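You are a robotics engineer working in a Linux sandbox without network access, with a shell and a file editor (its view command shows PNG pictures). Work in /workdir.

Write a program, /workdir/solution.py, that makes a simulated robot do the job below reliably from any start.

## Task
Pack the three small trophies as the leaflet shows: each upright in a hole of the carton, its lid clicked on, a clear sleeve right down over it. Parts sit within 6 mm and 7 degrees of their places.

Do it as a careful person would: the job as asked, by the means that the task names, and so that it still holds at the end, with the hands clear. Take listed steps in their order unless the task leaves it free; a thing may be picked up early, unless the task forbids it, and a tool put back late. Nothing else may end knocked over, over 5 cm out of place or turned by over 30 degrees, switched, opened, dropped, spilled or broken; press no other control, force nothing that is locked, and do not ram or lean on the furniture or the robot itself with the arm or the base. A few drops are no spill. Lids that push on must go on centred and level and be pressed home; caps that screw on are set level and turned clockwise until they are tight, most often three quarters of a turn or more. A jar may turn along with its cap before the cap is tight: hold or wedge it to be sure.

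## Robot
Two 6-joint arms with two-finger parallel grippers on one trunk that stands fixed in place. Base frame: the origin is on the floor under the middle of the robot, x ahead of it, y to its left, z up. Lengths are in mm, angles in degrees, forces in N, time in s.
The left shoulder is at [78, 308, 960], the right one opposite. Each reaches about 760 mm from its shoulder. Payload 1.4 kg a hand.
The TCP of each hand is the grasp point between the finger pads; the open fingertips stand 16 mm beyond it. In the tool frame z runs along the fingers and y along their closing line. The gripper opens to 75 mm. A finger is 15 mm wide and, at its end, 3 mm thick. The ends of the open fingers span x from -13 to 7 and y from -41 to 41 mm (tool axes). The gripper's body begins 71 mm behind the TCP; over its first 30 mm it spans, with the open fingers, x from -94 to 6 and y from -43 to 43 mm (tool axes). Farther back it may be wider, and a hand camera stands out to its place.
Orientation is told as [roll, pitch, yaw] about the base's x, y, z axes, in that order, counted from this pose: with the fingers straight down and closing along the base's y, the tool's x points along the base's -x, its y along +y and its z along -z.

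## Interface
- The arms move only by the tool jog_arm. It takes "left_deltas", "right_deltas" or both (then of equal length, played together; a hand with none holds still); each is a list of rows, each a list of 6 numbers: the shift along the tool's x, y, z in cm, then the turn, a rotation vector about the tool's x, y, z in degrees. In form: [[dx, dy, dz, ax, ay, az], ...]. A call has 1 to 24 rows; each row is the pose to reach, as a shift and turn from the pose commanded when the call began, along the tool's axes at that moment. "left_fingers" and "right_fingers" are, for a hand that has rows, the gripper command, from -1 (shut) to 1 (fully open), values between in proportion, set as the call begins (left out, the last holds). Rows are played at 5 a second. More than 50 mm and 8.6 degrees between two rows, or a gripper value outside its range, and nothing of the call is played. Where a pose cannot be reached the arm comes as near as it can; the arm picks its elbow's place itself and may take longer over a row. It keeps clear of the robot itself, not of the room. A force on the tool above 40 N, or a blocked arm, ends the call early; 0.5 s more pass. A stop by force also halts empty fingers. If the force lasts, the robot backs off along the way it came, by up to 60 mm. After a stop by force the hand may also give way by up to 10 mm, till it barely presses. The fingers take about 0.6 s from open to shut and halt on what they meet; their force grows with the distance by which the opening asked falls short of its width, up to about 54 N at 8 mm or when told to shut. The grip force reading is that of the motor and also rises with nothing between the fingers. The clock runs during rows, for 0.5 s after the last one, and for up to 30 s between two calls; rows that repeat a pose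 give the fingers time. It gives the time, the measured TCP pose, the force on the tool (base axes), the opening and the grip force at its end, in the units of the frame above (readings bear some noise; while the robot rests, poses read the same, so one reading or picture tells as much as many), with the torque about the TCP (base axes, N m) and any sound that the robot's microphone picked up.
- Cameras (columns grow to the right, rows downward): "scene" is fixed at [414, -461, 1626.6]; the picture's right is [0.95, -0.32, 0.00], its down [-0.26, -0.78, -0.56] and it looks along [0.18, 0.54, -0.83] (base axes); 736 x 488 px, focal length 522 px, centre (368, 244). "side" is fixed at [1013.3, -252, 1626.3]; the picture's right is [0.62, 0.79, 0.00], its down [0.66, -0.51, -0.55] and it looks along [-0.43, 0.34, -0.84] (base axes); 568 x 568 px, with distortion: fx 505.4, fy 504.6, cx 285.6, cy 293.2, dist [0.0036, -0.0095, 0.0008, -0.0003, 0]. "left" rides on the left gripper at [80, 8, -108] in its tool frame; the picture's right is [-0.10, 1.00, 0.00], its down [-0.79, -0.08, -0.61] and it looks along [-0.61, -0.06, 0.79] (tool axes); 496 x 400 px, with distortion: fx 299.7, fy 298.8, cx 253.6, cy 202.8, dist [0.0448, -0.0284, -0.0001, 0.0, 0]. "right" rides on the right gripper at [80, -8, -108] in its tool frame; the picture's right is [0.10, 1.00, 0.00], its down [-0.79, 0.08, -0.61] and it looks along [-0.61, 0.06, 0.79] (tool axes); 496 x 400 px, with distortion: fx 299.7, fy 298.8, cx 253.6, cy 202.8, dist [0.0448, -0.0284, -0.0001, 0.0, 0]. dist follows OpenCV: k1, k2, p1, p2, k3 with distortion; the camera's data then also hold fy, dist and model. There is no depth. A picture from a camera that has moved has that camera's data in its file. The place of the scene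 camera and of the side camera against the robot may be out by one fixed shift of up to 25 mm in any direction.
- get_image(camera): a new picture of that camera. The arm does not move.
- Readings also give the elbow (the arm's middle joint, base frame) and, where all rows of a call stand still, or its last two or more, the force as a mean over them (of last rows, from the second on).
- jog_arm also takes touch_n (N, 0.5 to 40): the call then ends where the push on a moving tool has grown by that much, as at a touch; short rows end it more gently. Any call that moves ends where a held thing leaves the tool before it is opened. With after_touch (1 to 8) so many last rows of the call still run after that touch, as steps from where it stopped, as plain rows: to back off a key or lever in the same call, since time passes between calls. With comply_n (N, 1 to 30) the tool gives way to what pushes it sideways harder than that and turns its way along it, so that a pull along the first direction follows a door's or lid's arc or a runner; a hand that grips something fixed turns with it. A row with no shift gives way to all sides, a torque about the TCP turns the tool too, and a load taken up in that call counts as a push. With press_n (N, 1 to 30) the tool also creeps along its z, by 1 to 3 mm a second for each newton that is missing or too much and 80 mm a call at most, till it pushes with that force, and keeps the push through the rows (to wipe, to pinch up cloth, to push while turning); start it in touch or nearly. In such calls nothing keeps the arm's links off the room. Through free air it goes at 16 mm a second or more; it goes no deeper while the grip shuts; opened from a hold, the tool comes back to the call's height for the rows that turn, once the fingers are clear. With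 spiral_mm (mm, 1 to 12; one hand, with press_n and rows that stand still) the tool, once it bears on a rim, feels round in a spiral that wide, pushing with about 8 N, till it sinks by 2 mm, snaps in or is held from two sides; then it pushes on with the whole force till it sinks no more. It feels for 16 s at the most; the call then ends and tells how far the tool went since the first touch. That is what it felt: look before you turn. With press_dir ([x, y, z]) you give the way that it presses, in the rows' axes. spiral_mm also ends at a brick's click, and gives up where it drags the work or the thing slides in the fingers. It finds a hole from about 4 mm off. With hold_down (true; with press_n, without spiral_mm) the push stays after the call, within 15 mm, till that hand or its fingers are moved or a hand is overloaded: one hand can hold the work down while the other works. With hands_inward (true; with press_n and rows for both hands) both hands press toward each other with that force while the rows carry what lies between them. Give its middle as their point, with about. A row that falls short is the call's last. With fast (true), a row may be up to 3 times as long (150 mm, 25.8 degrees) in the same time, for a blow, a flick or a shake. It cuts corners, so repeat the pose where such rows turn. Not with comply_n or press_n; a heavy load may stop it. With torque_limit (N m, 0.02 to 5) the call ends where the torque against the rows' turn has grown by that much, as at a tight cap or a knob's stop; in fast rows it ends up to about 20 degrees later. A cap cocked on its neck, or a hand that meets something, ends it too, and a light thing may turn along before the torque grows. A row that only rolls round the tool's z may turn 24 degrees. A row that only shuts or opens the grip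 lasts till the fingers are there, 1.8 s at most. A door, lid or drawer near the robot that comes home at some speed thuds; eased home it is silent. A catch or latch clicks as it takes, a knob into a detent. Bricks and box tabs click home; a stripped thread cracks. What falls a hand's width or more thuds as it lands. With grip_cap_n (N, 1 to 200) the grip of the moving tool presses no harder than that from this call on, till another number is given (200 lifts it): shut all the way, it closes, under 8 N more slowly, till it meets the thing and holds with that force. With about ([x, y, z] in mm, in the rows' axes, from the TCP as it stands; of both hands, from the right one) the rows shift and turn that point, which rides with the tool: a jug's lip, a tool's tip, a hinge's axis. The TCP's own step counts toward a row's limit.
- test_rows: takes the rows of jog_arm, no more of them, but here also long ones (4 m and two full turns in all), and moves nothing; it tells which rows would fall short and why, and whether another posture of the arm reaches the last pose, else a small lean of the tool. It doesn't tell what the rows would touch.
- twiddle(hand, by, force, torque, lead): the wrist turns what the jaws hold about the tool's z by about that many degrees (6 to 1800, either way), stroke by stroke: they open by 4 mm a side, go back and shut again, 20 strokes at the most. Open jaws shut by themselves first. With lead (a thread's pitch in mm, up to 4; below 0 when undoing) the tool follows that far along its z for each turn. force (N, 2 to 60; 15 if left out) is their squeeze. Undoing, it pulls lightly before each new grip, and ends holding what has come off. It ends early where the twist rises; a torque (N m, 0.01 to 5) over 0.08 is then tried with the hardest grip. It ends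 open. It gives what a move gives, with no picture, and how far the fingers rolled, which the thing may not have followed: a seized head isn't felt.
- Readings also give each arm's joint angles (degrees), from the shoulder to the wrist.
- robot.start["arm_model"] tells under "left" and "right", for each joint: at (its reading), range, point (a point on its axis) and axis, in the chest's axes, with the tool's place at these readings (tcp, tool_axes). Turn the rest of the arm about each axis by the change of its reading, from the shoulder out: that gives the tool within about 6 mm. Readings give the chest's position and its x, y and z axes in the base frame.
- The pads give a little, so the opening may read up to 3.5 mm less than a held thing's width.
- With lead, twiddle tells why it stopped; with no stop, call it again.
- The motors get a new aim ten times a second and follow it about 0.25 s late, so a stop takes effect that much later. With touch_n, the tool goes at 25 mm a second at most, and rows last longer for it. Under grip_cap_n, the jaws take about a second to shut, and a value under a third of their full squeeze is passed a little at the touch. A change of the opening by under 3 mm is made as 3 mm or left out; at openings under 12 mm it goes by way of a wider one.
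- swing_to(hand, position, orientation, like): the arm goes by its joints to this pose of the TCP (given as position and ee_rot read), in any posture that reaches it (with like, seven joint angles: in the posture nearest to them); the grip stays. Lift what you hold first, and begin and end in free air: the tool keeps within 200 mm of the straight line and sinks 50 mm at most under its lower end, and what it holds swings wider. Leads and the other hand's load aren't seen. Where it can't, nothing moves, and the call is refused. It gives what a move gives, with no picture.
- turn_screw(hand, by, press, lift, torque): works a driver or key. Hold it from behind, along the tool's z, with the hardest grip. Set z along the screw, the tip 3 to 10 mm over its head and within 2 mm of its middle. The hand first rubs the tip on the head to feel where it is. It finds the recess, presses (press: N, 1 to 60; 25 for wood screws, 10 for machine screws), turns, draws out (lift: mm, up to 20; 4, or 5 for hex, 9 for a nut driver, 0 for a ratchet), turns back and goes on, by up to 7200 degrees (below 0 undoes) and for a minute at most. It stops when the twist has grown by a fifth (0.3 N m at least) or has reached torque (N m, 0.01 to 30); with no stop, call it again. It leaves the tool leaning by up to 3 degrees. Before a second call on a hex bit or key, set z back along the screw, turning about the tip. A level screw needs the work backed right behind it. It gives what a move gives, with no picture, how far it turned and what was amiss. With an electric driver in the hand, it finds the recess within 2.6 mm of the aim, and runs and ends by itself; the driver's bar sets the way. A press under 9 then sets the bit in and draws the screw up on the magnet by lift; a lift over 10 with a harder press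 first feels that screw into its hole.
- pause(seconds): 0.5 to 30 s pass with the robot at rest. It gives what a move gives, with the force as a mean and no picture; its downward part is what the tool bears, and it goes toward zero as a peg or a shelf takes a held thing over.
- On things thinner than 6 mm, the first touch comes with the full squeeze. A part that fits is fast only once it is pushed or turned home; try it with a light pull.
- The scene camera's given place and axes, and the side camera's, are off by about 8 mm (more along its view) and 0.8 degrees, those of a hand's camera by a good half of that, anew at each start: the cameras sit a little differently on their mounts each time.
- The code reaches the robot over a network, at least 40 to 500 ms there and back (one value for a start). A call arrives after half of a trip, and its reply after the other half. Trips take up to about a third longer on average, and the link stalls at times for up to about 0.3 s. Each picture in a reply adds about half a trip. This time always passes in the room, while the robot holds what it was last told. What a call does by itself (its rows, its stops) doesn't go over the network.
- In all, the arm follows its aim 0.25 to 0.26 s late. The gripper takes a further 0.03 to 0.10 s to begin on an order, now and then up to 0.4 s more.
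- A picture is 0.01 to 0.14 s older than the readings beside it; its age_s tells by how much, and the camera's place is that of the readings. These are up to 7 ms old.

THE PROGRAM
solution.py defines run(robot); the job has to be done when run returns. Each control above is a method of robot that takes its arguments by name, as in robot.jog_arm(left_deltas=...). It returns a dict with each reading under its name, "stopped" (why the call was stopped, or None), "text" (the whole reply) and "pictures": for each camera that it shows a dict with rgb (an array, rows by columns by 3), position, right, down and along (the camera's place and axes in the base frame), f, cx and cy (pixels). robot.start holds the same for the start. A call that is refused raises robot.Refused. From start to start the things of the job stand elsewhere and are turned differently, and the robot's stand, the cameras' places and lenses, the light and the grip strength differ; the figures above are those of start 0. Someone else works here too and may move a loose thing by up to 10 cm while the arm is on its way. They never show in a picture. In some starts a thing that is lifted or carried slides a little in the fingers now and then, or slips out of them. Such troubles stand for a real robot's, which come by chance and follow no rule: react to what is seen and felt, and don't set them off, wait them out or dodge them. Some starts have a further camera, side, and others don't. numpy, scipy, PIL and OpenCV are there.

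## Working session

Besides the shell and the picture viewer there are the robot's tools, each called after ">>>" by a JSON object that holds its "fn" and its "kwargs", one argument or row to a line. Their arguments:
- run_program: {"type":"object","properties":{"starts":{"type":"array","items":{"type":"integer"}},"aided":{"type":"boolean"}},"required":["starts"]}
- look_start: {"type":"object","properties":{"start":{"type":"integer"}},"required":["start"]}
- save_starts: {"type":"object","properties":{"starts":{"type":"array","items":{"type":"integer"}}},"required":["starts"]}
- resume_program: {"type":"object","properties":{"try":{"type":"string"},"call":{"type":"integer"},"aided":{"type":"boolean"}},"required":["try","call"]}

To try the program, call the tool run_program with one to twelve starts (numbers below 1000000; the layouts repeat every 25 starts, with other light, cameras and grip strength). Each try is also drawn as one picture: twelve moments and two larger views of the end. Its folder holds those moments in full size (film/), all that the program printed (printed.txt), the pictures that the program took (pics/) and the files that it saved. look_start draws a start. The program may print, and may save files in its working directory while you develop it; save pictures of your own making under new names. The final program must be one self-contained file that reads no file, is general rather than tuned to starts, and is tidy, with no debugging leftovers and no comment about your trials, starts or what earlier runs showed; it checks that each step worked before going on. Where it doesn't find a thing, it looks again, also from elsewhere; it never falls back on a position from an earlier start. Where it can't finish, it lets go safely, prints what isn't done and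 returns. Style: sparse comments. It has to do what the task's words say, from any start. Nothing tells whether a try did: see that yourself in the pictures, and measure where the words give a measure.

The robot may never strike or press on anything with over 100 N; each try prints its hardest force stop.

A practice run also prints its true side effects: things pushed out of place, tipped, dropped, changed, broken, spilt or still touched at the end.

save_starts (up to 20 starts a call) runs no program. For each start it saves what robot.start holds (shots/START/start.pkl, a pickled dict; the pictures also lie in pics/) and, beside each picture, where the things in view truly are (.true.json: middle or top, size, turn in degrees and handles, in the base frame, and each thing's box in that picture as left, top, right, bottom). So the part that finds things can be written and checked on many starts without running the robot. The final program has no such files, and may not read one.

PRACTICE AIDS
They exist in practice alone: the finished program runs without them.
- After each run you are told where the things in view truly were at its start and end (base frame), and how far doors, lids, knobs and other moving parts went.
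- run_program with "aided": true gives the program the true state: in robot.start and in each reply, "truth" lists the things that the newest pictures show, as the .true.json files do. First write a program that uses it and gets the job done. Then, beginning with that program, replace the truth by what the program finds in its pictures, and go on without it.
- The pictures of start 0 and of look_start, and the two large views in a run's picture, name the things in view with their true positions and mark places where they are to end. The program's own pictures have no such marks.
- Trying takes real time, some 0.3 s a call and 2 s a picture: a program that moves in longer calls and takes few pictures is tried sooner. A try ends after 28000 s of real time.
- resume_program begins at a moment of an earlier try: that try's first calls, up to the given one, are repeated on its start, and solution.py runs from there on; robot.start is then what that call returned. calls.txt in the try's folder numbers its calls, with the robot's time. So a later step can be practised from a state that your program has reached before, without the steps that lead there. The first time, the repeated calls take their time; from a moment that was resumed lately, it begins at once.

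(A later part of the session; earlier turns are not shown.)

View /tmp/o.png

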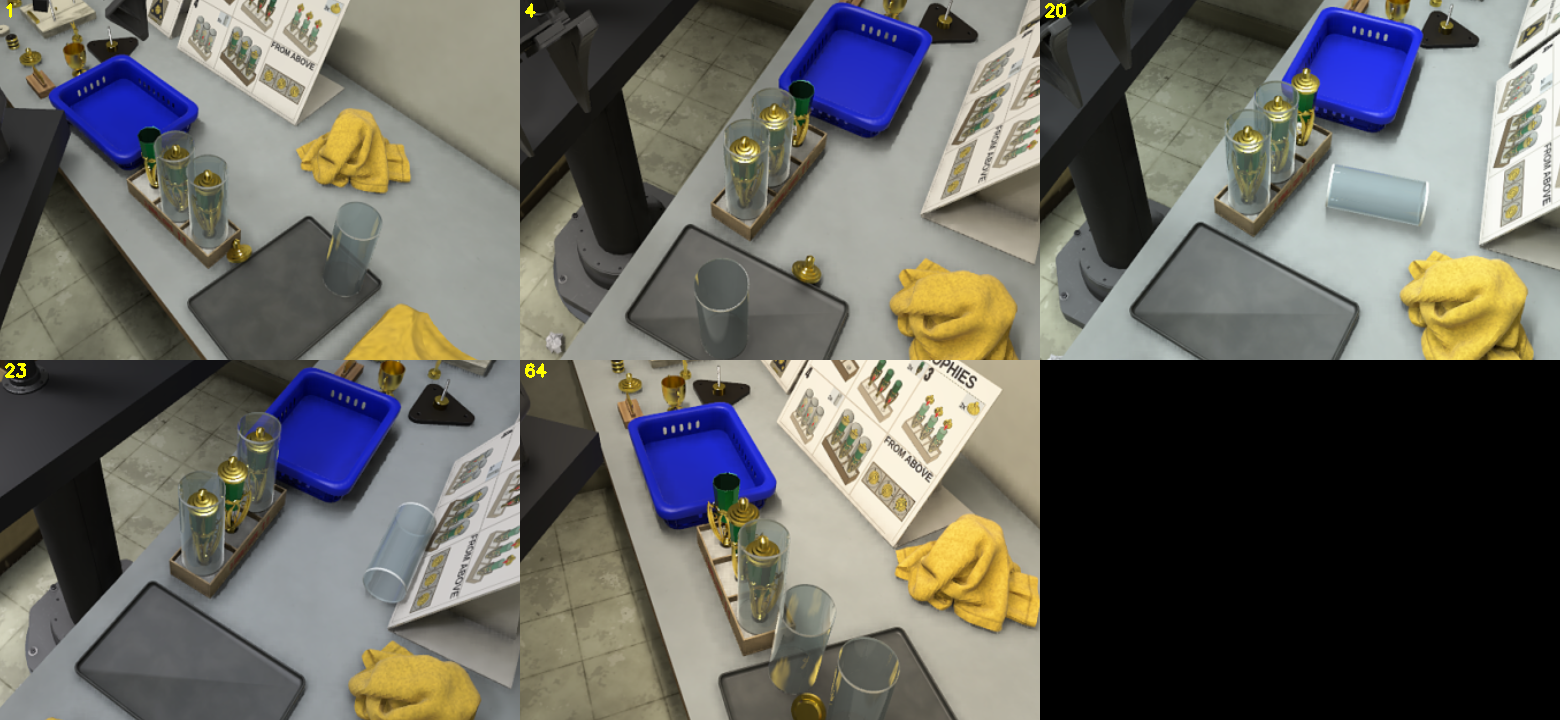

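```bash
cd /workdir && cat build.sh && wc -l src/*.py && cat src/a_geom.py src/b_arm.py
```

```text
#!/bin/bash
cd /workdir; cat src/[a-z]_*.py "$@" > solution.py; python3 -m py_compile solution.py
  163 src/a_geom.py
  259 src/b_arm.py
  255 src/c_calib.py
  279 src/d_see.py
  194 src/e_plan.py
  202 src/f_look.py
  348 src/g_job.py
 1700 total
"""Packs three small trophies: each upright in a hole of the carton, its lid clicked on, a sleeve over it.

Lengths are in mm and angles in degrees. Poses are 4x4 matrices, often stacked. A part's own frame
has its origin in the middle of its foot and z along its axis.
"""
import contextlib
import copy
import functools
import itertools

import cv2
import numpy as np
from numpy.linalg import inv, norm
from scipy import linalg, ndimage, sparse
from scipy.sparse.csgraph import connected_components
from scipy.spatial.transform import Rotation

CELL_PITCH, CELL_HALF, CELL_FLOOR, CARTON_TOP, HOLE_FLOOR = 81.0, 38.8, 25.2, 35.0, 3.0
TROPHY_HEIGHT, LID_PLUG, SLEEVE_HEIGHT, SLEEVE_RADIUS = 149.0, 4.0, 160.0, 36.5
HOLE_MOUTH, HOLE_RADIUS = 22.0, 10.0
CRATE_FLOOR, TRAY_FLOOR, TRAY_RIM = 8.0, 3.0, 12.0
UP = np.array([0.0, 0.0, 1.0])
CELLS = np.outer([-1, 0, 1], [CELL_PITCH, 0, 0])

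# Turned parts as stacks of cones: (lower height, its radius, upper height, its radius).
SHAPES = {
    "trophy": [(0, 8.5, 27, 8.5), (27, 9, 65, 22), (65, 22, 112, 31), (112, 18.5, 149, 21.6)],
    "lid": [(0, 17, 4, 17), (4, 22, 8, 22), (8, 20, 18, 8), (18, 7, 37, 7)],
    "sleeve": [(0, SLEEVE_RADIUS, SLEEVE_HEIGHT, SLEEVE_RADIUS)],
}
# A finger along the tool's z: its thickness, and how far it extends along the tool's -x.
FINGER_Z = np.array([-71.0, -55, -45, -30, -14, 0, 17])
FINGER_THICK = np.array([24.0, 24, 20.5, 14, 7, 4, 2.5])
FINGER_BACK = np.array([90.0, 80, 54, 36, 24, 15, 8])
OPEN = 75.0
CHANCE_MATCH = {"crate": 0.5, "carton": 0.22, "trophy": 0.16, "lid": 0.16, "sleeve": 0.15}


class Trouble(Exception):
    """A step did not work out."""


class NoWay(Trouble):
    """An arm has no free way to its goal."""


class HeldUp(Trouble):
    """An arm met something on its way."""


# ---------------------------------------------------------------- geometry

def pose(rotation=np.eye(3), position=(0, 0, 0)):
    rotation, position = np.asarray(rotation), np.asarray(position)
    out = np.zeros(np.broadcast_shapes(rotation.shape[:-2], position.shape[:-1]) + (4, 4))
    out[..., :3, :3], out[..., :3, 3], out[..., 3, 3] = rotation, position, 1
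    return out


def vec(*parts):
    return np.stack(np.broadcast_arrays(*parts), -1).astype(float)


def unit(v):
    return v / (norm(v, axis=-1, keepdims=True) + 1e-12)


def shift(x=0.0, y=0.0, z=0.0):
    return pose(position=vec(x, y, z))


def turn(axis, angle):
    angle = np.radians(angle)
    i, j = {"x": (1, 2), "y": (2, 0), "z": (0, 1)}[axis]
    out = np.tile(np.eye(4), np.shape(angle) + (1, 1))
    out[..., i, i] = out[..., j, j] = np.cos(angle)
    out[..., j, i], out[..., i, j] = np.sin(angle), -np.sin(angle)
    return out


def from_step(step):
    return pose(Rotation.from_rotvec(step[..., 3:], degrees=True).as_matrix(), step[..., :3])


def to_step(frame):
    return np.concatenate([frame[..., :3, 3], Rotation.from_matrix(frame[..., :3, :3]).as_rotvec(degrees=True)], -1)


def place(frame, points):
    return points @ np.swapaxes(frame[..., :3, :3], -1, -2) + frame[..., None, :3, 3]


def along(frame, height):
    return frame[..., :3, 3] + height * frame[..., :3, 2]


def lean(frame):
    return np.degrees(np.arccos(np.clip(frame[..., 2, 2], -1, 1)))


def heading(v):
    return np.degrees(np.arctan2(v[..., 1], v[..., 0]))


def moved_onto(frame, goal):
    """The frame brought onto the goal's origin and axis by the least turn."""
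    hinge = np.cross(frame[:3, 2], goal[:3, 2])
    swing = Rotation.from_rotvec(unit(hinge) * np.arctan2(norm(hinge), frame[:3, 2] @ goal[:3, 2]))
    return pose(swing.as_matrix() @ frame[:3, :3], goal[:3, 3])


def grid(*axes):
    return [a.ravel() for a in np.meshgrid(*axes, indexing="ij")]


def outside(*excess):
    """Signed distance to a solid, from the distances beyond its mutually square faces."""
    return np.sqrt(sum(np.maximum(e, 0) ** 2 for e in excess)) + np.minimum(np.maximum.reduce(excess), 0)


def hand_distance(points, gap):
    x, y, z = points[..., 0], np.abs(points[..., 1]), points[..., 2]
    thick, back = np.interp(z, FINGER_Z, FINGER_THICK), np.interp(z, FINGER_Z, FINGER_BACK)
    return np.minimum.reduce([
        outside(np.maximum(x - 7, 0.75 * (-back - x)), np.maximum(gap / 2 - y, y - gap / 2 - thick), np.abs(z + 27) - 44),
        outside(np.abs(x + 44) - 50, y - 43, np.abs(z + 75) - 11),
        outside(np.hypot(x + 44, y) - 30, np.abs(z + 140) - 56),
        outside(np.abs(x) - 94, y - 14, np.abs(z + 117) - 8),
        norm(vec(x - 87, np.maximum(y - 9, 0), z + 117), axis=-1) - 18])


class Thing:
    def __init__(self, kind, frame):
        self.kind, self.frame = kind, frame
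        self.cell, self.home, self.match, self.seen = None, None, 0.0, 0

    def distance(self, points):
        x, y, z = np.moveaxis(place(inv(self.frame), points), -1, 0)
        if self.kind == "carton":
            return outside(np.abs(x) - 123, np.abs(y) - 42, z - CARTON_TOP)
        if self.kind == "crate":
            edge = np.maximum(np.abs(x) - 150, np.abs(y) - 115)
            return np.minimum(outside(np.maximum(edge, -edge - np.interp(z, [0, 60], [27, 16])), z - 60), outside(edge, z - CRATE_FLOOR))
        radius = np.hypot(x, y)
        return np.minimum.reduce([outside(radius - np.interp(z, [z0, z1], [r0, r1]), np.maximum(z0 - z, z - z1))
                                  for z0, r0, z1, r1 in SHAPES[self.kind]])

    def skin(self):
        rings = [(z, np.interp(z, [z0, z1], [r0, r1])) for z0, r0, z1, r1 in SHAPES[self.kind]
                 for z in np.linspace(z0, z1, 2 + int((z1 - z0) / 40))]
        a = np.radians(np.arange(0, 360, 45))
        return np.vstack([vec(r * np.cos(a), r * np.sin(a), z) for z, r in rings])

    @property
    def evidence(self):
        """How far its last match with the pictures exceeds chance; from 1 on, it counts as seen."""
        return (self.match - CHANCE_MATCH[self.kind]) * min(self.seen / 6, np.sqrt(self.seen))

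    @property
    def middle(self):
        return along(self.frame, SHAPES[self.kind][-1][2] / 2 if self.kind in SHAPES else 30)


# ---------------------------------------------------------------- arms

class Arm:
    """One arm. `motor` holds the angles that it reads, `q` the angles that its links truly have."""

    HOME, REACHING = np.array([[0, 8, 94, 78, 90, 0.0], [15, 45, 70, 50, 90, 0]])
    MOST_TRIM = 7.5
    MASSES = np.array([0, 1.47, 0.98, 0.47, 0.4, 0.7])
    SAG = np.array([0, 0.055, 0.025, 0.42, 0.4, 0])
    PLAY_UNDER_LOAD = np.array([0, 0.2, 0.05, 0.11, 0.11, 0])
    PLAY_IN_MOTION = np.array([0.13, 0.02, 0, 0.01, 0.03, 0.05])
    STIFFNESS = np.array([80, 80, 80, 10, 10, 10])
    FRICTION_LAG = np.array([0.15, 0.1, 0.2, 0.14, 0.19, 0.2])
    LAG_UNDER_LOAD = np.array([0, 0.03, 0, 0.06, 0.2, 0])

    def __init__(self, robot, side):
        self.robot, self.side = robot, side
        self.sign = 1 if side == "right" else -1
        model, joints = robot.start["arm_model"][side], [0, 1, 3, 4, 5, 6]
        self.limits = np.array(model["range"])[joints]
        self.base = shift(*model["point"][0][:2], round(robot.start["chest position"][2]))
        self.motor = self.held = self.hold = None
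        self.slack, self.snapped, self.balked, self.padding = np.zeros(6), False, [], 10.0
        self.correct(np.zeros(18))
        self.read(robot.start)
        self.aim = self.motor.copy()
        self.nominal_mount = inv(self.forward(self.motor)) @ camera_frame(robot.start["pictures"][side])

    def correct(self, errors):
        self.offsets, self.mount_error, self.trim_error = errors.reshape(3, 6).copy()
        # One rigid trim makes up for the joints' offsets, as far as the tool's place in the home posture goes.
        pitch, yaw = 0.75 + self.offsets[1:3] @ [0.6, 0.35], self.sign * self.offsets[0]
        swing = self.base @ turn("y", -pitch) @ turn("z", -yaw) @ inv(self.base)
        drift = (swing @ self.forward(self.HOME + self.droop(self.HOME) + self.offsets) - self.forward(self.HOME))[:3, 3]
        self.trim = shift(*-drift) @ self.base @ from_step(self.trim_error) @ inv(self.base) @ swing
        self.skew = self.true_angles(self.REACHING) - self.REACHING

    def trim_angles(self, bent):
        """The turns of the joints that the trim asks for, and the share of them that it gets: less near full stretch."""
        turns = self.inverse(self.trim @ self.forward(bent + self.offsets)) - bent - self.offsets
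        return turns, self.MOST_TRIM / np.maximum(np.abs(turns).max(-1, keepdims=True), self.MOST_TRIM)

    def true_angles(self, bent):
        turns, share = self.trim_angles(bent)
        return bent + self.offsets + share * turns

    def bent_for(self, q):
        bent = q - self.skew
        for _ in range(5):
            bent = bent + q - self.true_angles(bent)
        return bent

    def links(self, q):
        q = np.moveaxis(q, -1, 0)
        hip = self.base @ turn("z", self.sign * q[0])
        upper = hip @ shift(20) @ turn("y", q[1])
        fore = upper @ shift(z=264) @ turn("y", q[2] - 90)
        wrist = fore @ shift(245, 0, 60) @ turn("y", q[3] - 90)
        knuckle = wrist @ shift(z=-74.1) @ turn("x", self.sign * (90 - q[4]))
        return hip, upper, fore, wrist, knuckle, knuckle @ turn("z", -self.sign * q[5]) @ turn("y", 180)

    def forward(self, q):
        return self.links(q)[-1] @ shift(44, 0, 166.3)

    def inverse(self, tool):
        tool = inv(self.base) @ tool
        centre = (tool @ shift(-44, 0, -166.3))[..., :3, 3]
        yaw = heading(centre)
        m = turn("z", -yaw) @ tool @ turn("y", 180)
        pitch = np.arctan2(m[..., 0, 2], m[..., 2, 2])
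        out = np.hypot(centre[..., 0], centre[..., 1]) - 20 + 74.1 * np.sin(pitch)
        up = centre[..., 2] + 74.1 * np.cos(pitch)
        upper, fore = 264.0, np.hypot(245, 60)
        bend = np.arccos(np.clip((out ** 2 + up ** 2 - upper ** 2 - fore ** 2) / (2 * upper * fore), -1, 1))
        shoulder = np.arctan2(out, up) - np.arctan2(fore * np.sin(bend), upper + fore * np.cos(bend))
        elbow = bend + np.arctan2(60, 245)
        return np.degrees(vec(np.radians(self.sign * yaw), shoulder, elbow, pitch + np.pi - shoulder - elbow,
                              np.pi / 2 + self.sign * np.arcsin(np.clip(m[..., 1, 2], -1, 1)),
                              -self.sign * np.arctan2(m[..., 1, 0], m[..., 1, 1])))

    def room(self, q):
        """Degrees left to the nearest joint stop, stretched elbow or folded wrist."""
        low = np.maximum(self.limits[:, 0] + np.maximum(self.skew, 0) + 3, [-80, -50, 27, -90, 20, -180])
        high = np.minimum(self.limits[:, 1] + np.minimum(self.skew, 0) - 3, [95, 180, 165, 180, 160, 180])
        return np.minimum(q - low, high - q).min(-1)

    def axes(self, q):
        links = self.links(q)
        ways = [(2, self.sign), (1, 1), (1, 1), (1, 1), (0, -self.sign), (2, self.sign)]
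        return np.array([f[:3, k] * s for f, (k, s) in zip(links, ways)]), np.array([f[:3, 3] for f in links])

    def load(self, q):
        axes, at = self.axes(q)
        centres = [at[0], (at[1] + at[2]) / 2, (at[2] + at[3]) / 2, (at[3] + at[4]) / 2, at[4], along(self.links(q)[-1], 76)]
        weights = vec(0, 0, -9.81e-3 * self.MASSES)
        return np.array([axes[i] @ np.cross(centres[i:] - at[i], weights[i:]).sum(0) for i in range(6)])

    def droop(self, q):
        load = self.load(q)
        return self.SAG * load + self.PLAY_UNDER_LOAD * np.tanh(load / 0.05)

    def aim_for(self, q, before):
        lag = self.FRICTION_LAG + self.LAG_UNDER_LOAD * np.abs(self.load(q)) + self.PLAY_IN_MOTION
        return self.bent_for(q) - self.droop(q - self.skew) + lag * np.tanh((q - before) / 0.3)

    def read(self, reply):
        rotation = Rotation.from_euler("xyz", reply[self.side + "_ee_rot"], degrees=True).as_matrix()
        self.gap, self.force = reply[self.side + "_finger_gap"], np.array(reply[self.side + "_contact_force"])
        self.note(pose(rotation, reply[self.side + "_position"]) @ turn("y", 180))

    def note(self, tool):
        motor = self.inverse(tool)
        if self.motor is not None:
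            self.slack = np.clip(self.slack + (motor - self.motor) / 0.13, -1, 1)
        self.motor = motor
        self.bent = motor + self.droop(motor) - self.PLAY_IN_MOTION * self.slack
        if self.held:
            self.held.frame = self.tool @ self.hold

    @property
    def q(self):
        return self.true_angles(self.bent)

    @property
    def tool(self):
        return self.forward(self.q)

    @property
    def mount(self):
        return self.nominal_mount @ from_step(self.mount_error)

    def take(self, thing):
        self.held, self.hold = thing, inv(self.tool) @ thing.frame

    def hand_balls(self, gap):
        balls = [(x, s * (gap / 2 + y), z, 1) for z, thick, back in zip(FINGER_Z, FINGER_THICK, np.minimum(25 - FINGER_Z, 90))
                 for s in (-1, 1) for x in (6, -back / 2, 1 - back) for y in (1, thick - 1)]
        balls += [(x, y, -76, 12) for x in (-82, -44, -6) for y in (-31, 0, 31)]
        balls += [(-44, 0, z, 31) for z in (-105, -135, -166)] + [(-82, 0, -100, 15)]
        return np.array(balls + [(x, -self.sign * x / 10, -117, r) for x, r in ((10, 10), (35, 10), (60, 10), (87, 18))])

    def arm_balls(self, q):
        _, upper, fore, wrist, _, _ = self.links(q)
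        centres = [place(upper, vec(0, 0, [130, 200, 264])), place(fore, vec([50, 100, 150, 200, 245], 0, 60)),
                   place(wrist, vec([40, 40, 75], 0, [-20, -74, -74]))]
        return np.concatenate(centres, -2), np.array([45, 45, 55, 45, 38, 38, 38, 45, 40, 38, 36])

    def balls(self, q, gap, load=np.zeros((0, 3))):
        hand = np.vstack([self.hand_balls(gap), np.pad(load, [(0, 0), (0, 1)])])
        centres, radii = self.arm_balls(q)
        return np.concatenate([place(self.forward(q), hand[:, :3]), centres], -2), np.r_[hand[:, 3], radii + self.padding]

    def distance(self, points, q=None, gap=None):
        q = self.q if q is None else q
        centres, radii = self.arm_balls(q)
        hand = hand_distance(place(inv(self.forward(q)), points), self.gap if gap is None else gap)
        square = (points ** 2).sum(-1)[..., None] - 2 * points @ centres.T + (centres ** 2).sum(-1)
        return np.minimum(hand, (np.sqrt(np.maximum(square, 0)) - radii).min(-1))

    def send(self, aims, gap=None, **options):
        """Plays motor angles as rows; returns the last reply."""
        for first in range(0, len(aims), 24):
            chunk = np.array(aims[first:first + 24])
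            rows = to_step(inv(self.forward(self.aim)) @ self.forward(chunk)) / [10, 10, 10, 1, 1, 1]
            options[self.side + "_deltas"] = rows.round(4).tolist()
            if gap is not None:
                options[self.side + "_fingers"] = float(np.clip(2 * gap / OPEN - 1, -1, 1))
            reply = self.robot.jog_arm(**options)
            self.read(reply)
            self.aim = chunk[-1]
            self.snapped |= (reply.get("heard") or "thud") != "thud"
            if "out of reach" in reply["text"]:
                reply["stopped"] = "out of reach"
            if reply["stopped"]:
                self.aim = self.motor.copy()
            if self.held and (self.gap < 6 or f"({self.side} hand): the held thing left" in str(reply["stopped"])):
                lost, self.held = self.held, None
                raise Trouble(f"a {lost.kind} slipped from the {self.side} hand")
            if reply["stopped"]:
                break
        return reply

    def follow(self, path, pace=1.0, gap=None):
        """Moves through a list of link angles, straight in joint space."""
        aims, last = [], self.aim
        for before, q in zip([self.q, *path], path):
            aim = self.aim_for(q, before)
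            probe = self.forward(np.linspace(last, aim, 9))
            steps = to_step(inv(probe[:-1]) @ probe[1:]) * 8
            size = max(norm(steps[:, :3], axis=1).max() / 40, norm(steps[:, 3:], axis=1).max() / 8, np.abs(aim - last).max() / 10)
            aims += list(np.linspace(last, aim, int(size / pace) + 2)[1:])
            last = aim
        aims.insert(-1, 0.7 * last + 0.3 * ([self.aim] + aims)[-2])
        reply = self.send(aims, gap)
        if reply["stopped"] or self.strained(20):
            self.give_way()

    def strained(self, most):
        return norm((self.forward(self.aim) - self.forward(self.motor))[:3, 3]) > most or np.abs(self.aim - self.motor).max() > 6

    def give_way(self):
        """Takes the aim back to where the arm is held up, so that it leans on nothing."""
        self.balked.append(self.q)
        self.send(list(np.linspace(self.aim, self.motor, 2 + int(np.abs(self.aim - self.motor).sum() / 3))[1:]))
        raise HeldUp(f"the {self.side} arm was held up")

    def line(self, goal, start=None):
        start = self.tool if start is None else start
        step = to_step(inv(start) @ goal)
        count = int(max(norm(step[:3]) / 12, norm(step[3:]) / 4)) + 1
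        return self.inverse(start @ from_step(np.linspace(0, 1, count + 1)[1:, None] * step))

    def glide(self, goal, pace=0.4, gap=None):
        path = self.line(goal)
        if self.room(path).min() < -5:
            raise Trouble(f"the {self.side} arm cannot reach")
        self.follow(list(path), pace, gap)

    def settle(self, goal, point=(0, 0, 0), within=1.0, tries=5):
        """Nudges the aim until a point of the tool rests where the goal has it."""
        target, point = self.inverse(goal), np.array([point], float)
        for _ in range(tries):
            miss = (place(goal, point) - place(self.tool, point))[0]
            if norm(miss * [1, 1, 0.6]) < within and norm(to_step(inv(goal) @ self.tool)[3:]) < 1:
                return
            error, fresh = target - self.q, self.aim_for(target, self.q) - self.aim
            self.send([self.aim + np.clip(np.where(fresh * error > error ** 2, (fresh + error) / 2, error), -1.2, 1.2)])

    def press(self, point, most):
        """Pushes straight down at a point, harder and harder, till something snaps; then eases off."""
        start, level, trim = self.forward(self.motor), self.motor, np.zeros(6)
        axes, at = self.axes(self.q)
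        give = np.degrees((axes * np.cross((point - at) / 1000, -UP)).sum(1) / self.STIFFNESS)

        def push(force):
            nonlocal level, trim
            self.send(list(np.linspace(self.aim, level + (give + trim) * force, 3)[1:]))
            level = self.inverse(shift(z=(self.forward(self.motor) - start)[2, 3]) @ start)
            trim = trim + 0.7 * (level - self.motor) / max(force, 8)

        for force in range(2, most + 1, 2):
            push(force)
            if self.snapped or norm((self.forward(self.motor) - start)[:3, 3] / [4, 4, 14]) > 1:
                break
        for share in (0.6, 0.3, 0.05):
            push(share * force)

    def release(self, gap):
        """Opens the fingers; an order that changes little may be left out, and then it is given from a firmer grip."""
        thing, shut, self.held = self.held, self.gap, None
        for force in (20, 25, 30):
            self.send([self.aim] * 2, gap)
            if self.gap > min(shut + 1.5, OPEN - 1):
                return
            self.send([self.aim], 0, grip_cap_n=force)
        self.held = thing
        raise Trouble(f"the {self.side} hand does not open")
```

```bash
cd /workdir && cat src/g_job.py
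```

```text
# ---------------------------------------------------------------- the job

GRIP_FORCE = {"trophy": 25, "lid": 200, "sleeve": 16}
LIFT = {"trophy": 70, "lid": 40, "sleeve": 40}
# Heights over its seat: where a part arrives, and where it passes the hole's mouth, the cup's rim, the ribs or the cell's walls.
HOVER = {"trophy": 52, "lid": 26, "sleeve": 178}
NARROWS = {"trophy": [(29, 14)], "lid": [(10, 1)], "sleeve": [(98, 80), (18, 3)]}
NUDGES = shift([0, 0, -0.5, -0.5], [0, 0, 2, -2])
# What the other hand looks at meanwhile: heights over the seat, radius, and from what distance and elevation.
WATCHED = {"trophy": ((35, 70, 140), 25, 220, 45), "lid": ((-15, 25), 22, 160, 30), "sleeve": ((15, 25, 160), 36, 260, 35)}
# Stances in which a part may be let go on the bench, and their drawbacks.
SET_DOWN = {"trophy": (shift(z=3) @ LYING["trophy"] @ turn("y", [0, 0, 0, -20, -45]), [8, 8, 8, 40, 60]),
            "lid": (shift(z=[0, 8, 13]) @ turn("y", [0, 25, 45]), [0, 3, 6]),
            "sleeve": ([np.eye(4), shift(z=3) @ LYING["sleeve"]], [0, 8])}
MOST_TROUBLES = 20


class Job(Scene):
    def __init__(self, robot):
        super().__init__(robot)
        self.in_a_row = 0

    def look_posts(self, arm, part, tool, gap):
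        """Postures just short of a grasp from which the part shows well: one from another angle, then the best."""
        pitch, back, up = grid([0, -15, 15, -30, 30, -45, 45, -60, 60], [0, 30], [0, 50])
        q = arm.inverse(shift(z=up) @ tool @ turn("y", pitch) @ shift(z=-APPROACH - back))
        able = [0, *np.flatnonzero((arm.room(q) > 3) & (self.clearance(arm, q, gap) > 15))]
        q, pitch, back = q[able], pitch[able], (back + 2 * up)[able]
        views = [self.last_view[arm].imagined(posture, gap) for posture in q]
        shown = [len(in_sight(part, view, self.things)[0]) * norm(np.cross(unit(view.frame[:3, 3] - part.middle), part.frame[:3, 2])) for view in views]
        merit = np.minimum(shown, 70) - np.abs(pitch) / 3 - back / 5
        best = merit.argmax()
        merit += np.minimum(np.abs(pitch - pitch[best]), 30)
        merit[best] -= 30
        return q[[merit.argmax(), best]]

    def grasp(self, arm, part, tool):
        """Takes a part from where it rests, or from the other hand."""
        other, hold = self.other(arm), inv(tool) @ part.frame
        gap = opening(part.kind, inv(hold))
        for _ in range(3):
            views, prior = ([self.picture(other)], gripped(other, 2)) if other.held is part else ([], resting(part, 6))
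            for q in self.look_posts(arm, part, part.frame @ inv(hold), gap):
                self.travel(arm, q, gap)
                views.insert(0, self.picture(arm))
            if self.track(views, [part], [prior]) < 8:
                break
        else:
            raise Trouble(f"the {part.kind} does not keep still")
        tool = part.frame @ inv(hold)
        if lean(inv(tool) @ arm.tool) > 8 or norm((inv(tool) @ arm.tool)[:2, 3]) > 15:
            self.travel(arm, arm.inverse(tool @ shift(z=-APPROACH)))
        for back in (APPROACH / 2, 0):
            arm.glide(tool @ shift(z=-back))
            arm.settle(tool @ shift(z=-back), within=1.3, tries=2)
            if norm(along(tool, -back) - arm.tool[:3, 3]) > 8:
                arm.give_way()
        arm.send([arm.aim], 0, grip_cap_n=GRIP_FORCE[part.kind])
        height = along(inv(hold), 6)[2]
        if abs(arm.gap - width(part.kind, inv(hold))) > 6:
            self.let_go(arm, gap)
            raise Trouble(f"the {arm.side} hand missed the {part.kind}")
        hold = inv(arm.tool) @ part.frame @ shift(z=height)
        centred = shift(*hold[:3, 3] * [1, 0, 1]) @ turn("y", np.degrees(np.arctan2(hold[0, 2], hold[2, 2])))
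        part.frame = arm.tool @ moved_onto(hold, centred) @ shift(z=-height)
        arm.take(part)

    def let_go(self, arm, least_gap=0.0):
        arm.release(max(arm.gap + 20, least_gap))
        arm.glide(arm.tool @ shift(z=-APPROACH))

    def rate_seat(self, arm, part, cell, grips):
        return self.rate(arm, part, self.seat(part.kind, cell), grips, HOVER[part.kind], 6 if part.kind == "lid" else 1)

    def rank_cells(self, kind):
        """A handicap for each open cell: how much harder the others get once it is filled."""
        ghosts = {cell: Thing(kind, self.seat(kind, cell)) for cell in self.open_cells(kind)}

        def effort(cell):
            return np.mean([min(8, self.rate_seat(arm, ghosts[cell], cell, SETTING_HOLDS[kind])[0].min()) for arm in self.arms])

        now, harm = {cell: effort(cell) for cell in ghosts}, {}
        for cell, ghost in ghosts.items():
            self.things.append(ghost)
            harm[cell] = sum(effort(later) - now[later] for later in ghosts if later != cell)
            self.things.pop()
        return harm

    def setting_costs(self, arm, part, cells):
        return np.min([self.rate_seat(arm, part, cell, SETTING_HOLDS[part.kind])[0] + handicap for cell, handicap in cells.items()], 0)

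    def ways_to_take(self, part, frame, sets, detours=True):
        """Cost, arm, tool pose and frame of a resting part for each way to get it to a cell; `sets` are the arms' setting costs."""
        frames = [frame] + [frame @ shift(z=SLEEVE_HEIGHT) @ turn("x", 180)] * int(part.kind == "sleeve" and lean(frame) > 45)
        for arm, frame in itertools.product(self.arms, frames):
            # A part held low has to change hands once, one held by its top twice; the last resort is to put it down on the way.
            ways = [(SETTING_HOLDS, sets[arm]), (LOW_HOLDS, sets[self.other(arm)].min() + 3.5), (TOP_HOLDS, sets[arm].min() + 7)]
            for grips, onward in ways[:3 if detours else 1]:
                if part.kind in grips:
                    costs, tools = self.rate(arm, part, frame, grips[part.kind], self.lift(Thing(part.kind, frame)))
                    costs += np.minimum(onward, 20) + self.in_a_row * (self.random.random(len(costs)) + self.random.random())
                    yield costs.min(), arm, tools[costs.argmin()], frame

    def fetch(self, parts, cells):
        """Picks up the part that takes the least trouble to get to one of the cells."""
        sets, options = {arm: self.setting_costs(arm, parts[0], cells) for arm in self.arms}, []
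        for part in parts:
            # A part on the carton goes first, and so does one at the end of the reach while the way to it is free.
            urgency = 40 * self.over_carton(part) + (max(min(norm((part.frame - a.base)[:2, 3]) for a in self.arms) - 715, 0) / 9) ** 2
            options += [(cost - urgency, part, *way) for cost, *way in self.ways_to_take(part, part.frame, sets)]
        cost, part, arm, tool, frame = min(options, key=lambda option: option[0])
        if cost < np.inf:
            part.frame = frame
            self.pick_up(arm, part, tool)
        elif part.kind == "lid" and lean(frame) < 10 and not self.over_carton(part):
            self.rake(part)
        else:
            for arm in self.arms:
                arm.padding /= 3
            raise Trouble(f"no {part.kind} can be reached")

    def pick_up(self, arm, part, tool):
        self.park(self.other(arm))
        self.grasp(arm, part, tool)
        part.home = None if self.over_carton(part) else part.frame
        if part.kind == "sleeve" and part.home is None and lean(part.frame) < 30:
            # A sleeve that hangs askew on a trophy would take it along.
            seat = min((self.seat("sleeve", cell) for cell in range(3)), key=lambda seat: norm(seat[:3, 3] - part.middle))
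            arm.glide(moved_onto(part.frame, shift(z=(part.frame - seat)[2, 3] + 8) @ seat) @ inv(arm.hold), 0.2)
        arm.glide(shift(z=self.lift(part)) @ arm.tool)

    def lift(self, part):
        clear = HOVER[part.kind] + CELL_FLOOR - (part.frame - self.carton.frame)[2, 3]
        return max(LIFT[part.kind], clear * self.over_carton(part))

    def over_carton(self, part):
        return (np.abs(place(inv(self.carton.frame), part.middle)[0, :2]) < [135, 55]).all()

    def hand_over(self, giver, cells):
        taker, part = self.other(giver), giver.held
        if part.kind not in LOW_HOLDS:
            meeting = None
        elif at_top(part.kind, inv(giver.hold)):
            grips = LOW_HOLDS[part.kind]
            meeting = self.meeting(giver, grips, 2 * np.abs(grips[:, 2, 2] - 0.3) + self.setting_costs(giver, part, cells).min())
        else:
            meeting = self.meeting(giver, SETTING_HOLDS[part.kind], self.setting_costs(taker, part, cells))
        if meeting is None:
            return self.put_down(giver, {arm: self.setting_costs(arm, part, cells) for arm in self.arms})
        gives, takes = meeting
        self.park(taker)
        self.travel(giver, giver.inverse(gives))
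        self.grasp(taker, part, giver.tool @ inv(gives) @ takes)
        self.let_go(giver)
        self.park(giver)

    def put_down(self, arm, sets=None):
        """Puts the held part back, or on a free spot; given the arms' setting costs, where it can be taken by a better hold."""
        part, draw, count, options = arm.held, self.random, 4000, []
        stances, drawback = (np.take(column, range(count), 0, mode="wrap") for column in SET_DOWN[part.kind])
        spots = shift(draw.uniform(180, np.where(drawback < 8, 400, 580)), draw.uniform(-90, 130, count))
        frames = self.bench @ spots @ turn("z", draw.uniform(0, 360, count)) @ stances
        if part.home is not None:
            frames[0], drawback[0] = part.home, 70 if sets else -10
        free = self.distance(place(frames, part.skin()) * [1, 1, 0] + along(self.bench, 32) * UP, [part]).min(1)
        for i in np.flatnonzero(free > 5):
            (cost,), (tool,) = self.rate(arm, part, frames[i], inv(arm.hold)[None], 70)
            if cost < np.inf:
                onward = min(25, *(way[0] for way in self.ways_to_take(part, frames[i], sets, detours=False))) if sets else 0
                options.append((cost + onward + drawback[i] + 40 / free[i], tool))
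            if len(options) == 50:
                break
        if not options:
            raise Trouble(f"no room to put the {part.kind} down")
        tool = min(options, key=lambda option: option[0])[1]
        self.park(self.other(arm))
        self.travel(arm, arm.inverse(shift(z=70) @ tool))
        with contextlib.suppress(HeldUp):
            for height in (20, 0):
                arm.glide(shift(z=height) @ tool)
        self.let_go(arm)

    def rake(self, lid):
        """Draws a lid that lies beyond reach nearer, with a sleeve held over it."""
        arm, over, options = min(self.arms, key=lambda arm: norm((lid.frame - arm.base)[:2, 3])), shift(*along(lid.frame, 10)), []
        pull = 65 * unit((arm.base - lid.frame)[:3, 3] * [1, 1, 0])
        for sleeve in (t for t in self.all("sleeve") if t.cell is None):
            costs, tools = self.rate(arm, sleeve, sleeve.frame, SETTING_HOLDS["sleeve"], LIFT["sleeve"])
            costs += self.rate(arm, sleeve, over, SETTING_HOLDS["sleeve"], 50)[0] + norm(sleeve.middle - lid.middle - pull) / 50
            options.append((costs.min(), sleeve, tools[costs.argmin()]))
        cost, sleeve, tool = min(options, key=lambda option: option[0], default=(np.inf, None, None))
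        if cost == np.inf:
            raise Trouble("no lid can be reached")
        self.pick_up(arm, sleeve, tool)
        costs, tools = self.rate(arm, sleeve, over, inv(arm.hold)[None], 50)
        if costs[0] < np.inf and self.clearance(arm, arm.line(shift(*pull + 10 * UP) @ tools[0], shift(z=10) @ tools[0]), skip=[lid]).min() > 0:
            self.travel(arm, arm.inverse(shift(z=50) @ tools[0]))
            for step in (-50 * UP, pull, 50 * UP):
                arm.glide(shift(*step) @ arm.tool, 0.25)
            lid.frame = shift(*0.75 * pull) @ lid.frame
        self.put_down(arm)

    def bearer(self, kind, cell):
        return self.placed("trophy", cell) if kind == "lid" else self.carton

    def line_up(self, arm, cell, posts, height, within):
        """Brings the held part over its seat, as the cameras see them; returns the tool's pose at the seat."""
        part, lid = arm.held, self.placed("lid", cell)
        below = [self.bearer(part.kind, cell)] + [lid] * (height == HOVER["sleeve"])
        for _ in range(6):
            surprise = self.track(self.watch(arm, posts), [part, *below], [gripped(arm), *(resting(thing, 4) for thing in below)])
            seat = self.seat(part.kind, cell)
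            if part.kind == "sleeve" and height > SLEEVE_HEIGHT / 2:
                # Till it is over the ribs, a sleeve follows the trophy's lean.
                seat = shift(*0.7 * (lid.frame - seat)[:2, 3]) @ seat
            goal, off = moved_onto(part.frame, seat) @ inv(arm.hold), inv(seat) @ part.frame
            if norm(off[:2, 3]) > 5 or lean(off) > 2:
                arm.glide(shift(z=height) @ goal)
            arm.settle(shift(z=height) @ goal, arm.hold[:3, 3], 0.7 * within)
            if surprise < 5 and norm(off[:2, 3]) < 3 * within and lean(off) < 2 * within:
                return goal
        raise Trouble(f"the {part.kind} will not line up")

    def creep(self, arm, goal, top, bottom):
        """Lowers the held part in small steps; tells whether it got down."""
        for height in np.repeat(np.arange(top - 3, bottom - 1, -3), 2):
            arm.settle(shift(z=height) @ goal, arm.hold[:3, 3], 1.2, 1)
            off = (arm.held.frame - shift(z=height) @ goal @ arm.hold)[:3, 3]
            if off[2] > 4.5 or norm(off[:2]) > 5:
                return False
        if arm.held.kind == "lid":
            arm.press(arm.held.frame[:3, 3], 22)
            return arm.snapped
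        return True

    def lower(self, arm, cell, posts):
        part, hover, arm.snapped = arm.held, HOVER[arm.held.kind], False
        goal = self.line_up(arm, cell, posts, hover, 2.5)
        for top, bottom in NARROWS[part.kind]:
            for nudge in NUDGES:
                arm.glide(shift(z=top) @ goal)
                goal = self.line_up(arm, cell, posts, top, 1.5)
                if self.creep(arm, nudge @ goal, top, bottom):
                    break
                if top > SLEEVE_HEIGHT / 2:
                    # A touch on the ribs may have changed the trophy's lean.
                    arm.glide(shift(z=hover) @ goal)
                    goal = self.line_up(arm, cell, posts, hover, 2.5)
            else:
                raise Trouble(f"the {part.kind} does not go home")
        if part.kind != "lid":
            arm.glide(shift(z=-1.5) @ goal, 0.2)
            if (part.frame - goal @ arm.hold)[2, 3] > 5:
                raise Trouble(f"the {part.kind} does not go right down")

    def watch_posts(self, arm, cell, tool):
        """Two postures from which the other hand sees the held part go into its seat."""
        part, watcher = arm.held, self.other(arm)
        heights, radius, distance, elevation = WATCHED[part.kind]
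        points = place(self.seat(part.kind, cell), np.vstack([radius * SQUARE + z * UP for z in heights]))
        busy = arm.inverse(np.array([*shift(z=HOVER[part.kind] * np.array([0.2, 0, 0.5, 1])) @ tool, tool @ shift(z=-APPROACH)]))
        own, eyes, posts = [part] + [t for t in self.things if t.cell == cell], [(tool @ arm.mount)[:3, 3]], []
        for _ in range(2):
            q = self.viewpoint(self.last_view[watcher], points, distance, elevation, eyes, own, busy)
            if q is not None:
                posts.append(q)
                eyes = [(watcher.forward(q) @ watcher.mount)[:3, 3]]
        return posts

    def set_in(self, arm, cell, tool):
        """Sets the held part in its place while the other hand watches."""
        part, watcher = arm.held, self.other(arm)
        base, hover = self.bearer(part.kind, cell), shift(z=HOVER[part.kind]) @ tool
        self.park(watcher)
        self.travel(arm, arm.inverse(hover))
        posts = self.watch_posts(arm, cell, tool)
        if posts:
            self.travel(watcher, posts[0], OPEN)
        try:
            self.lower(arm, cell, posts)
        except Trouble:
            if not (part.kind == "lid" and arm.snapped):
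                arm.glide(shift(z=max(hover[2, 3] - arm.tool[2, 3], 5)) @ arm.tool)
                raise
        part.frame = moved_onto(part.frame, self.seat(part.kind, cell))
        self.let_go(arm)
        part.cell = cell
        self.track(self.watch(arm, posts), [part, base], [resting(part, 1.5, 5), resting(base, 3)])
        if not (part.kind == "lid" or self.seated(part, cell)):
            part.cell = None
            raise Trouble(f"the {part.kind} did not stay in its place")

    def advance(self, kind):
        """Takes the next step toward having one more part of a kind in its place."""
        cells, arm = self.rank_cells(kind), next((arm for arm in self.arms if arm.held), None)
        if arm is None:
            parts = [part for part in self.all(kind) if part.cell is None]
            if not parts:
                raise Trouble(f"a {kind} is nowhere to be seen")
            return self.fetch([part for part in parts if self.over_carton(part)] or parts, cells)
        if arm.held.kind != kind or self.in_a_row == 3:
            return self.put_down(arm)
        rated = {cell: self.rate_seat(arm, arm.held, cell, inv(arm.hold)[None]) for cell in cells}
        cell = min(cells, key=lambda cell: rated[cell][0][0] + cells[cell])
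        costs, tools = rated[cell]
        return self.set_in(arm, cell, tools[0]) if costs[0] < np.inf else self.hand_over(arm, cells)

    def pack(self):
        self.explore()
        troubles, fresh = 0, False
        for _ in range(70):
            try:
                if not fresh:
                    self.take_stock(widely=self.in_a_row > 1)
                    fresh = True
                kinds = [kind for kind in PARTS if self.open_cells(kind)]
                if not kinds:
                    return
                # While a part cannot be had, the other cells are finished, which also makes room.
                in_hand = [arm.held.kind for arm in self.arms if arm.held and arm.held.kind in kinds]
                self.advance((in_hand or kinds)[-1 if self.in_a_row > 2 else 0])
                self.in_a_row = 0
            except Trouble as trouble:
                print(f"Trying again: {trouble}.")
                troubles, self.in_a_row, fresh = troubles + 1, self.in_a_row + 1, False
                if troubles > MOST_TROUBLES or self.in_a_row > 6:
                    break
        raise Trouble("too much went wrong")

    def withdraw(self):
        for arm in sorted(self.arms, key=lambda arm: arm.held is not None):
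            with contextlib.suppress(Trouble):
                if arm.held:
                    self.put_down(arm)
                self.park(arm)


def run(robot):
    job = Job(robot)
    try:
        job.pack()
    except (Trouble, robot.Refused) as trouble:
        print(f"Giving up: {trouble}.")
    job.withdraw()
    missing = [f"{kind} in cell {cell + 1}" for kind in PARTS for cell in range(3) if not job.placed(kind, cell)]
    print("Not done: " + ", ".join(missing) + "." if missing else "All three trophies are packed.")
```

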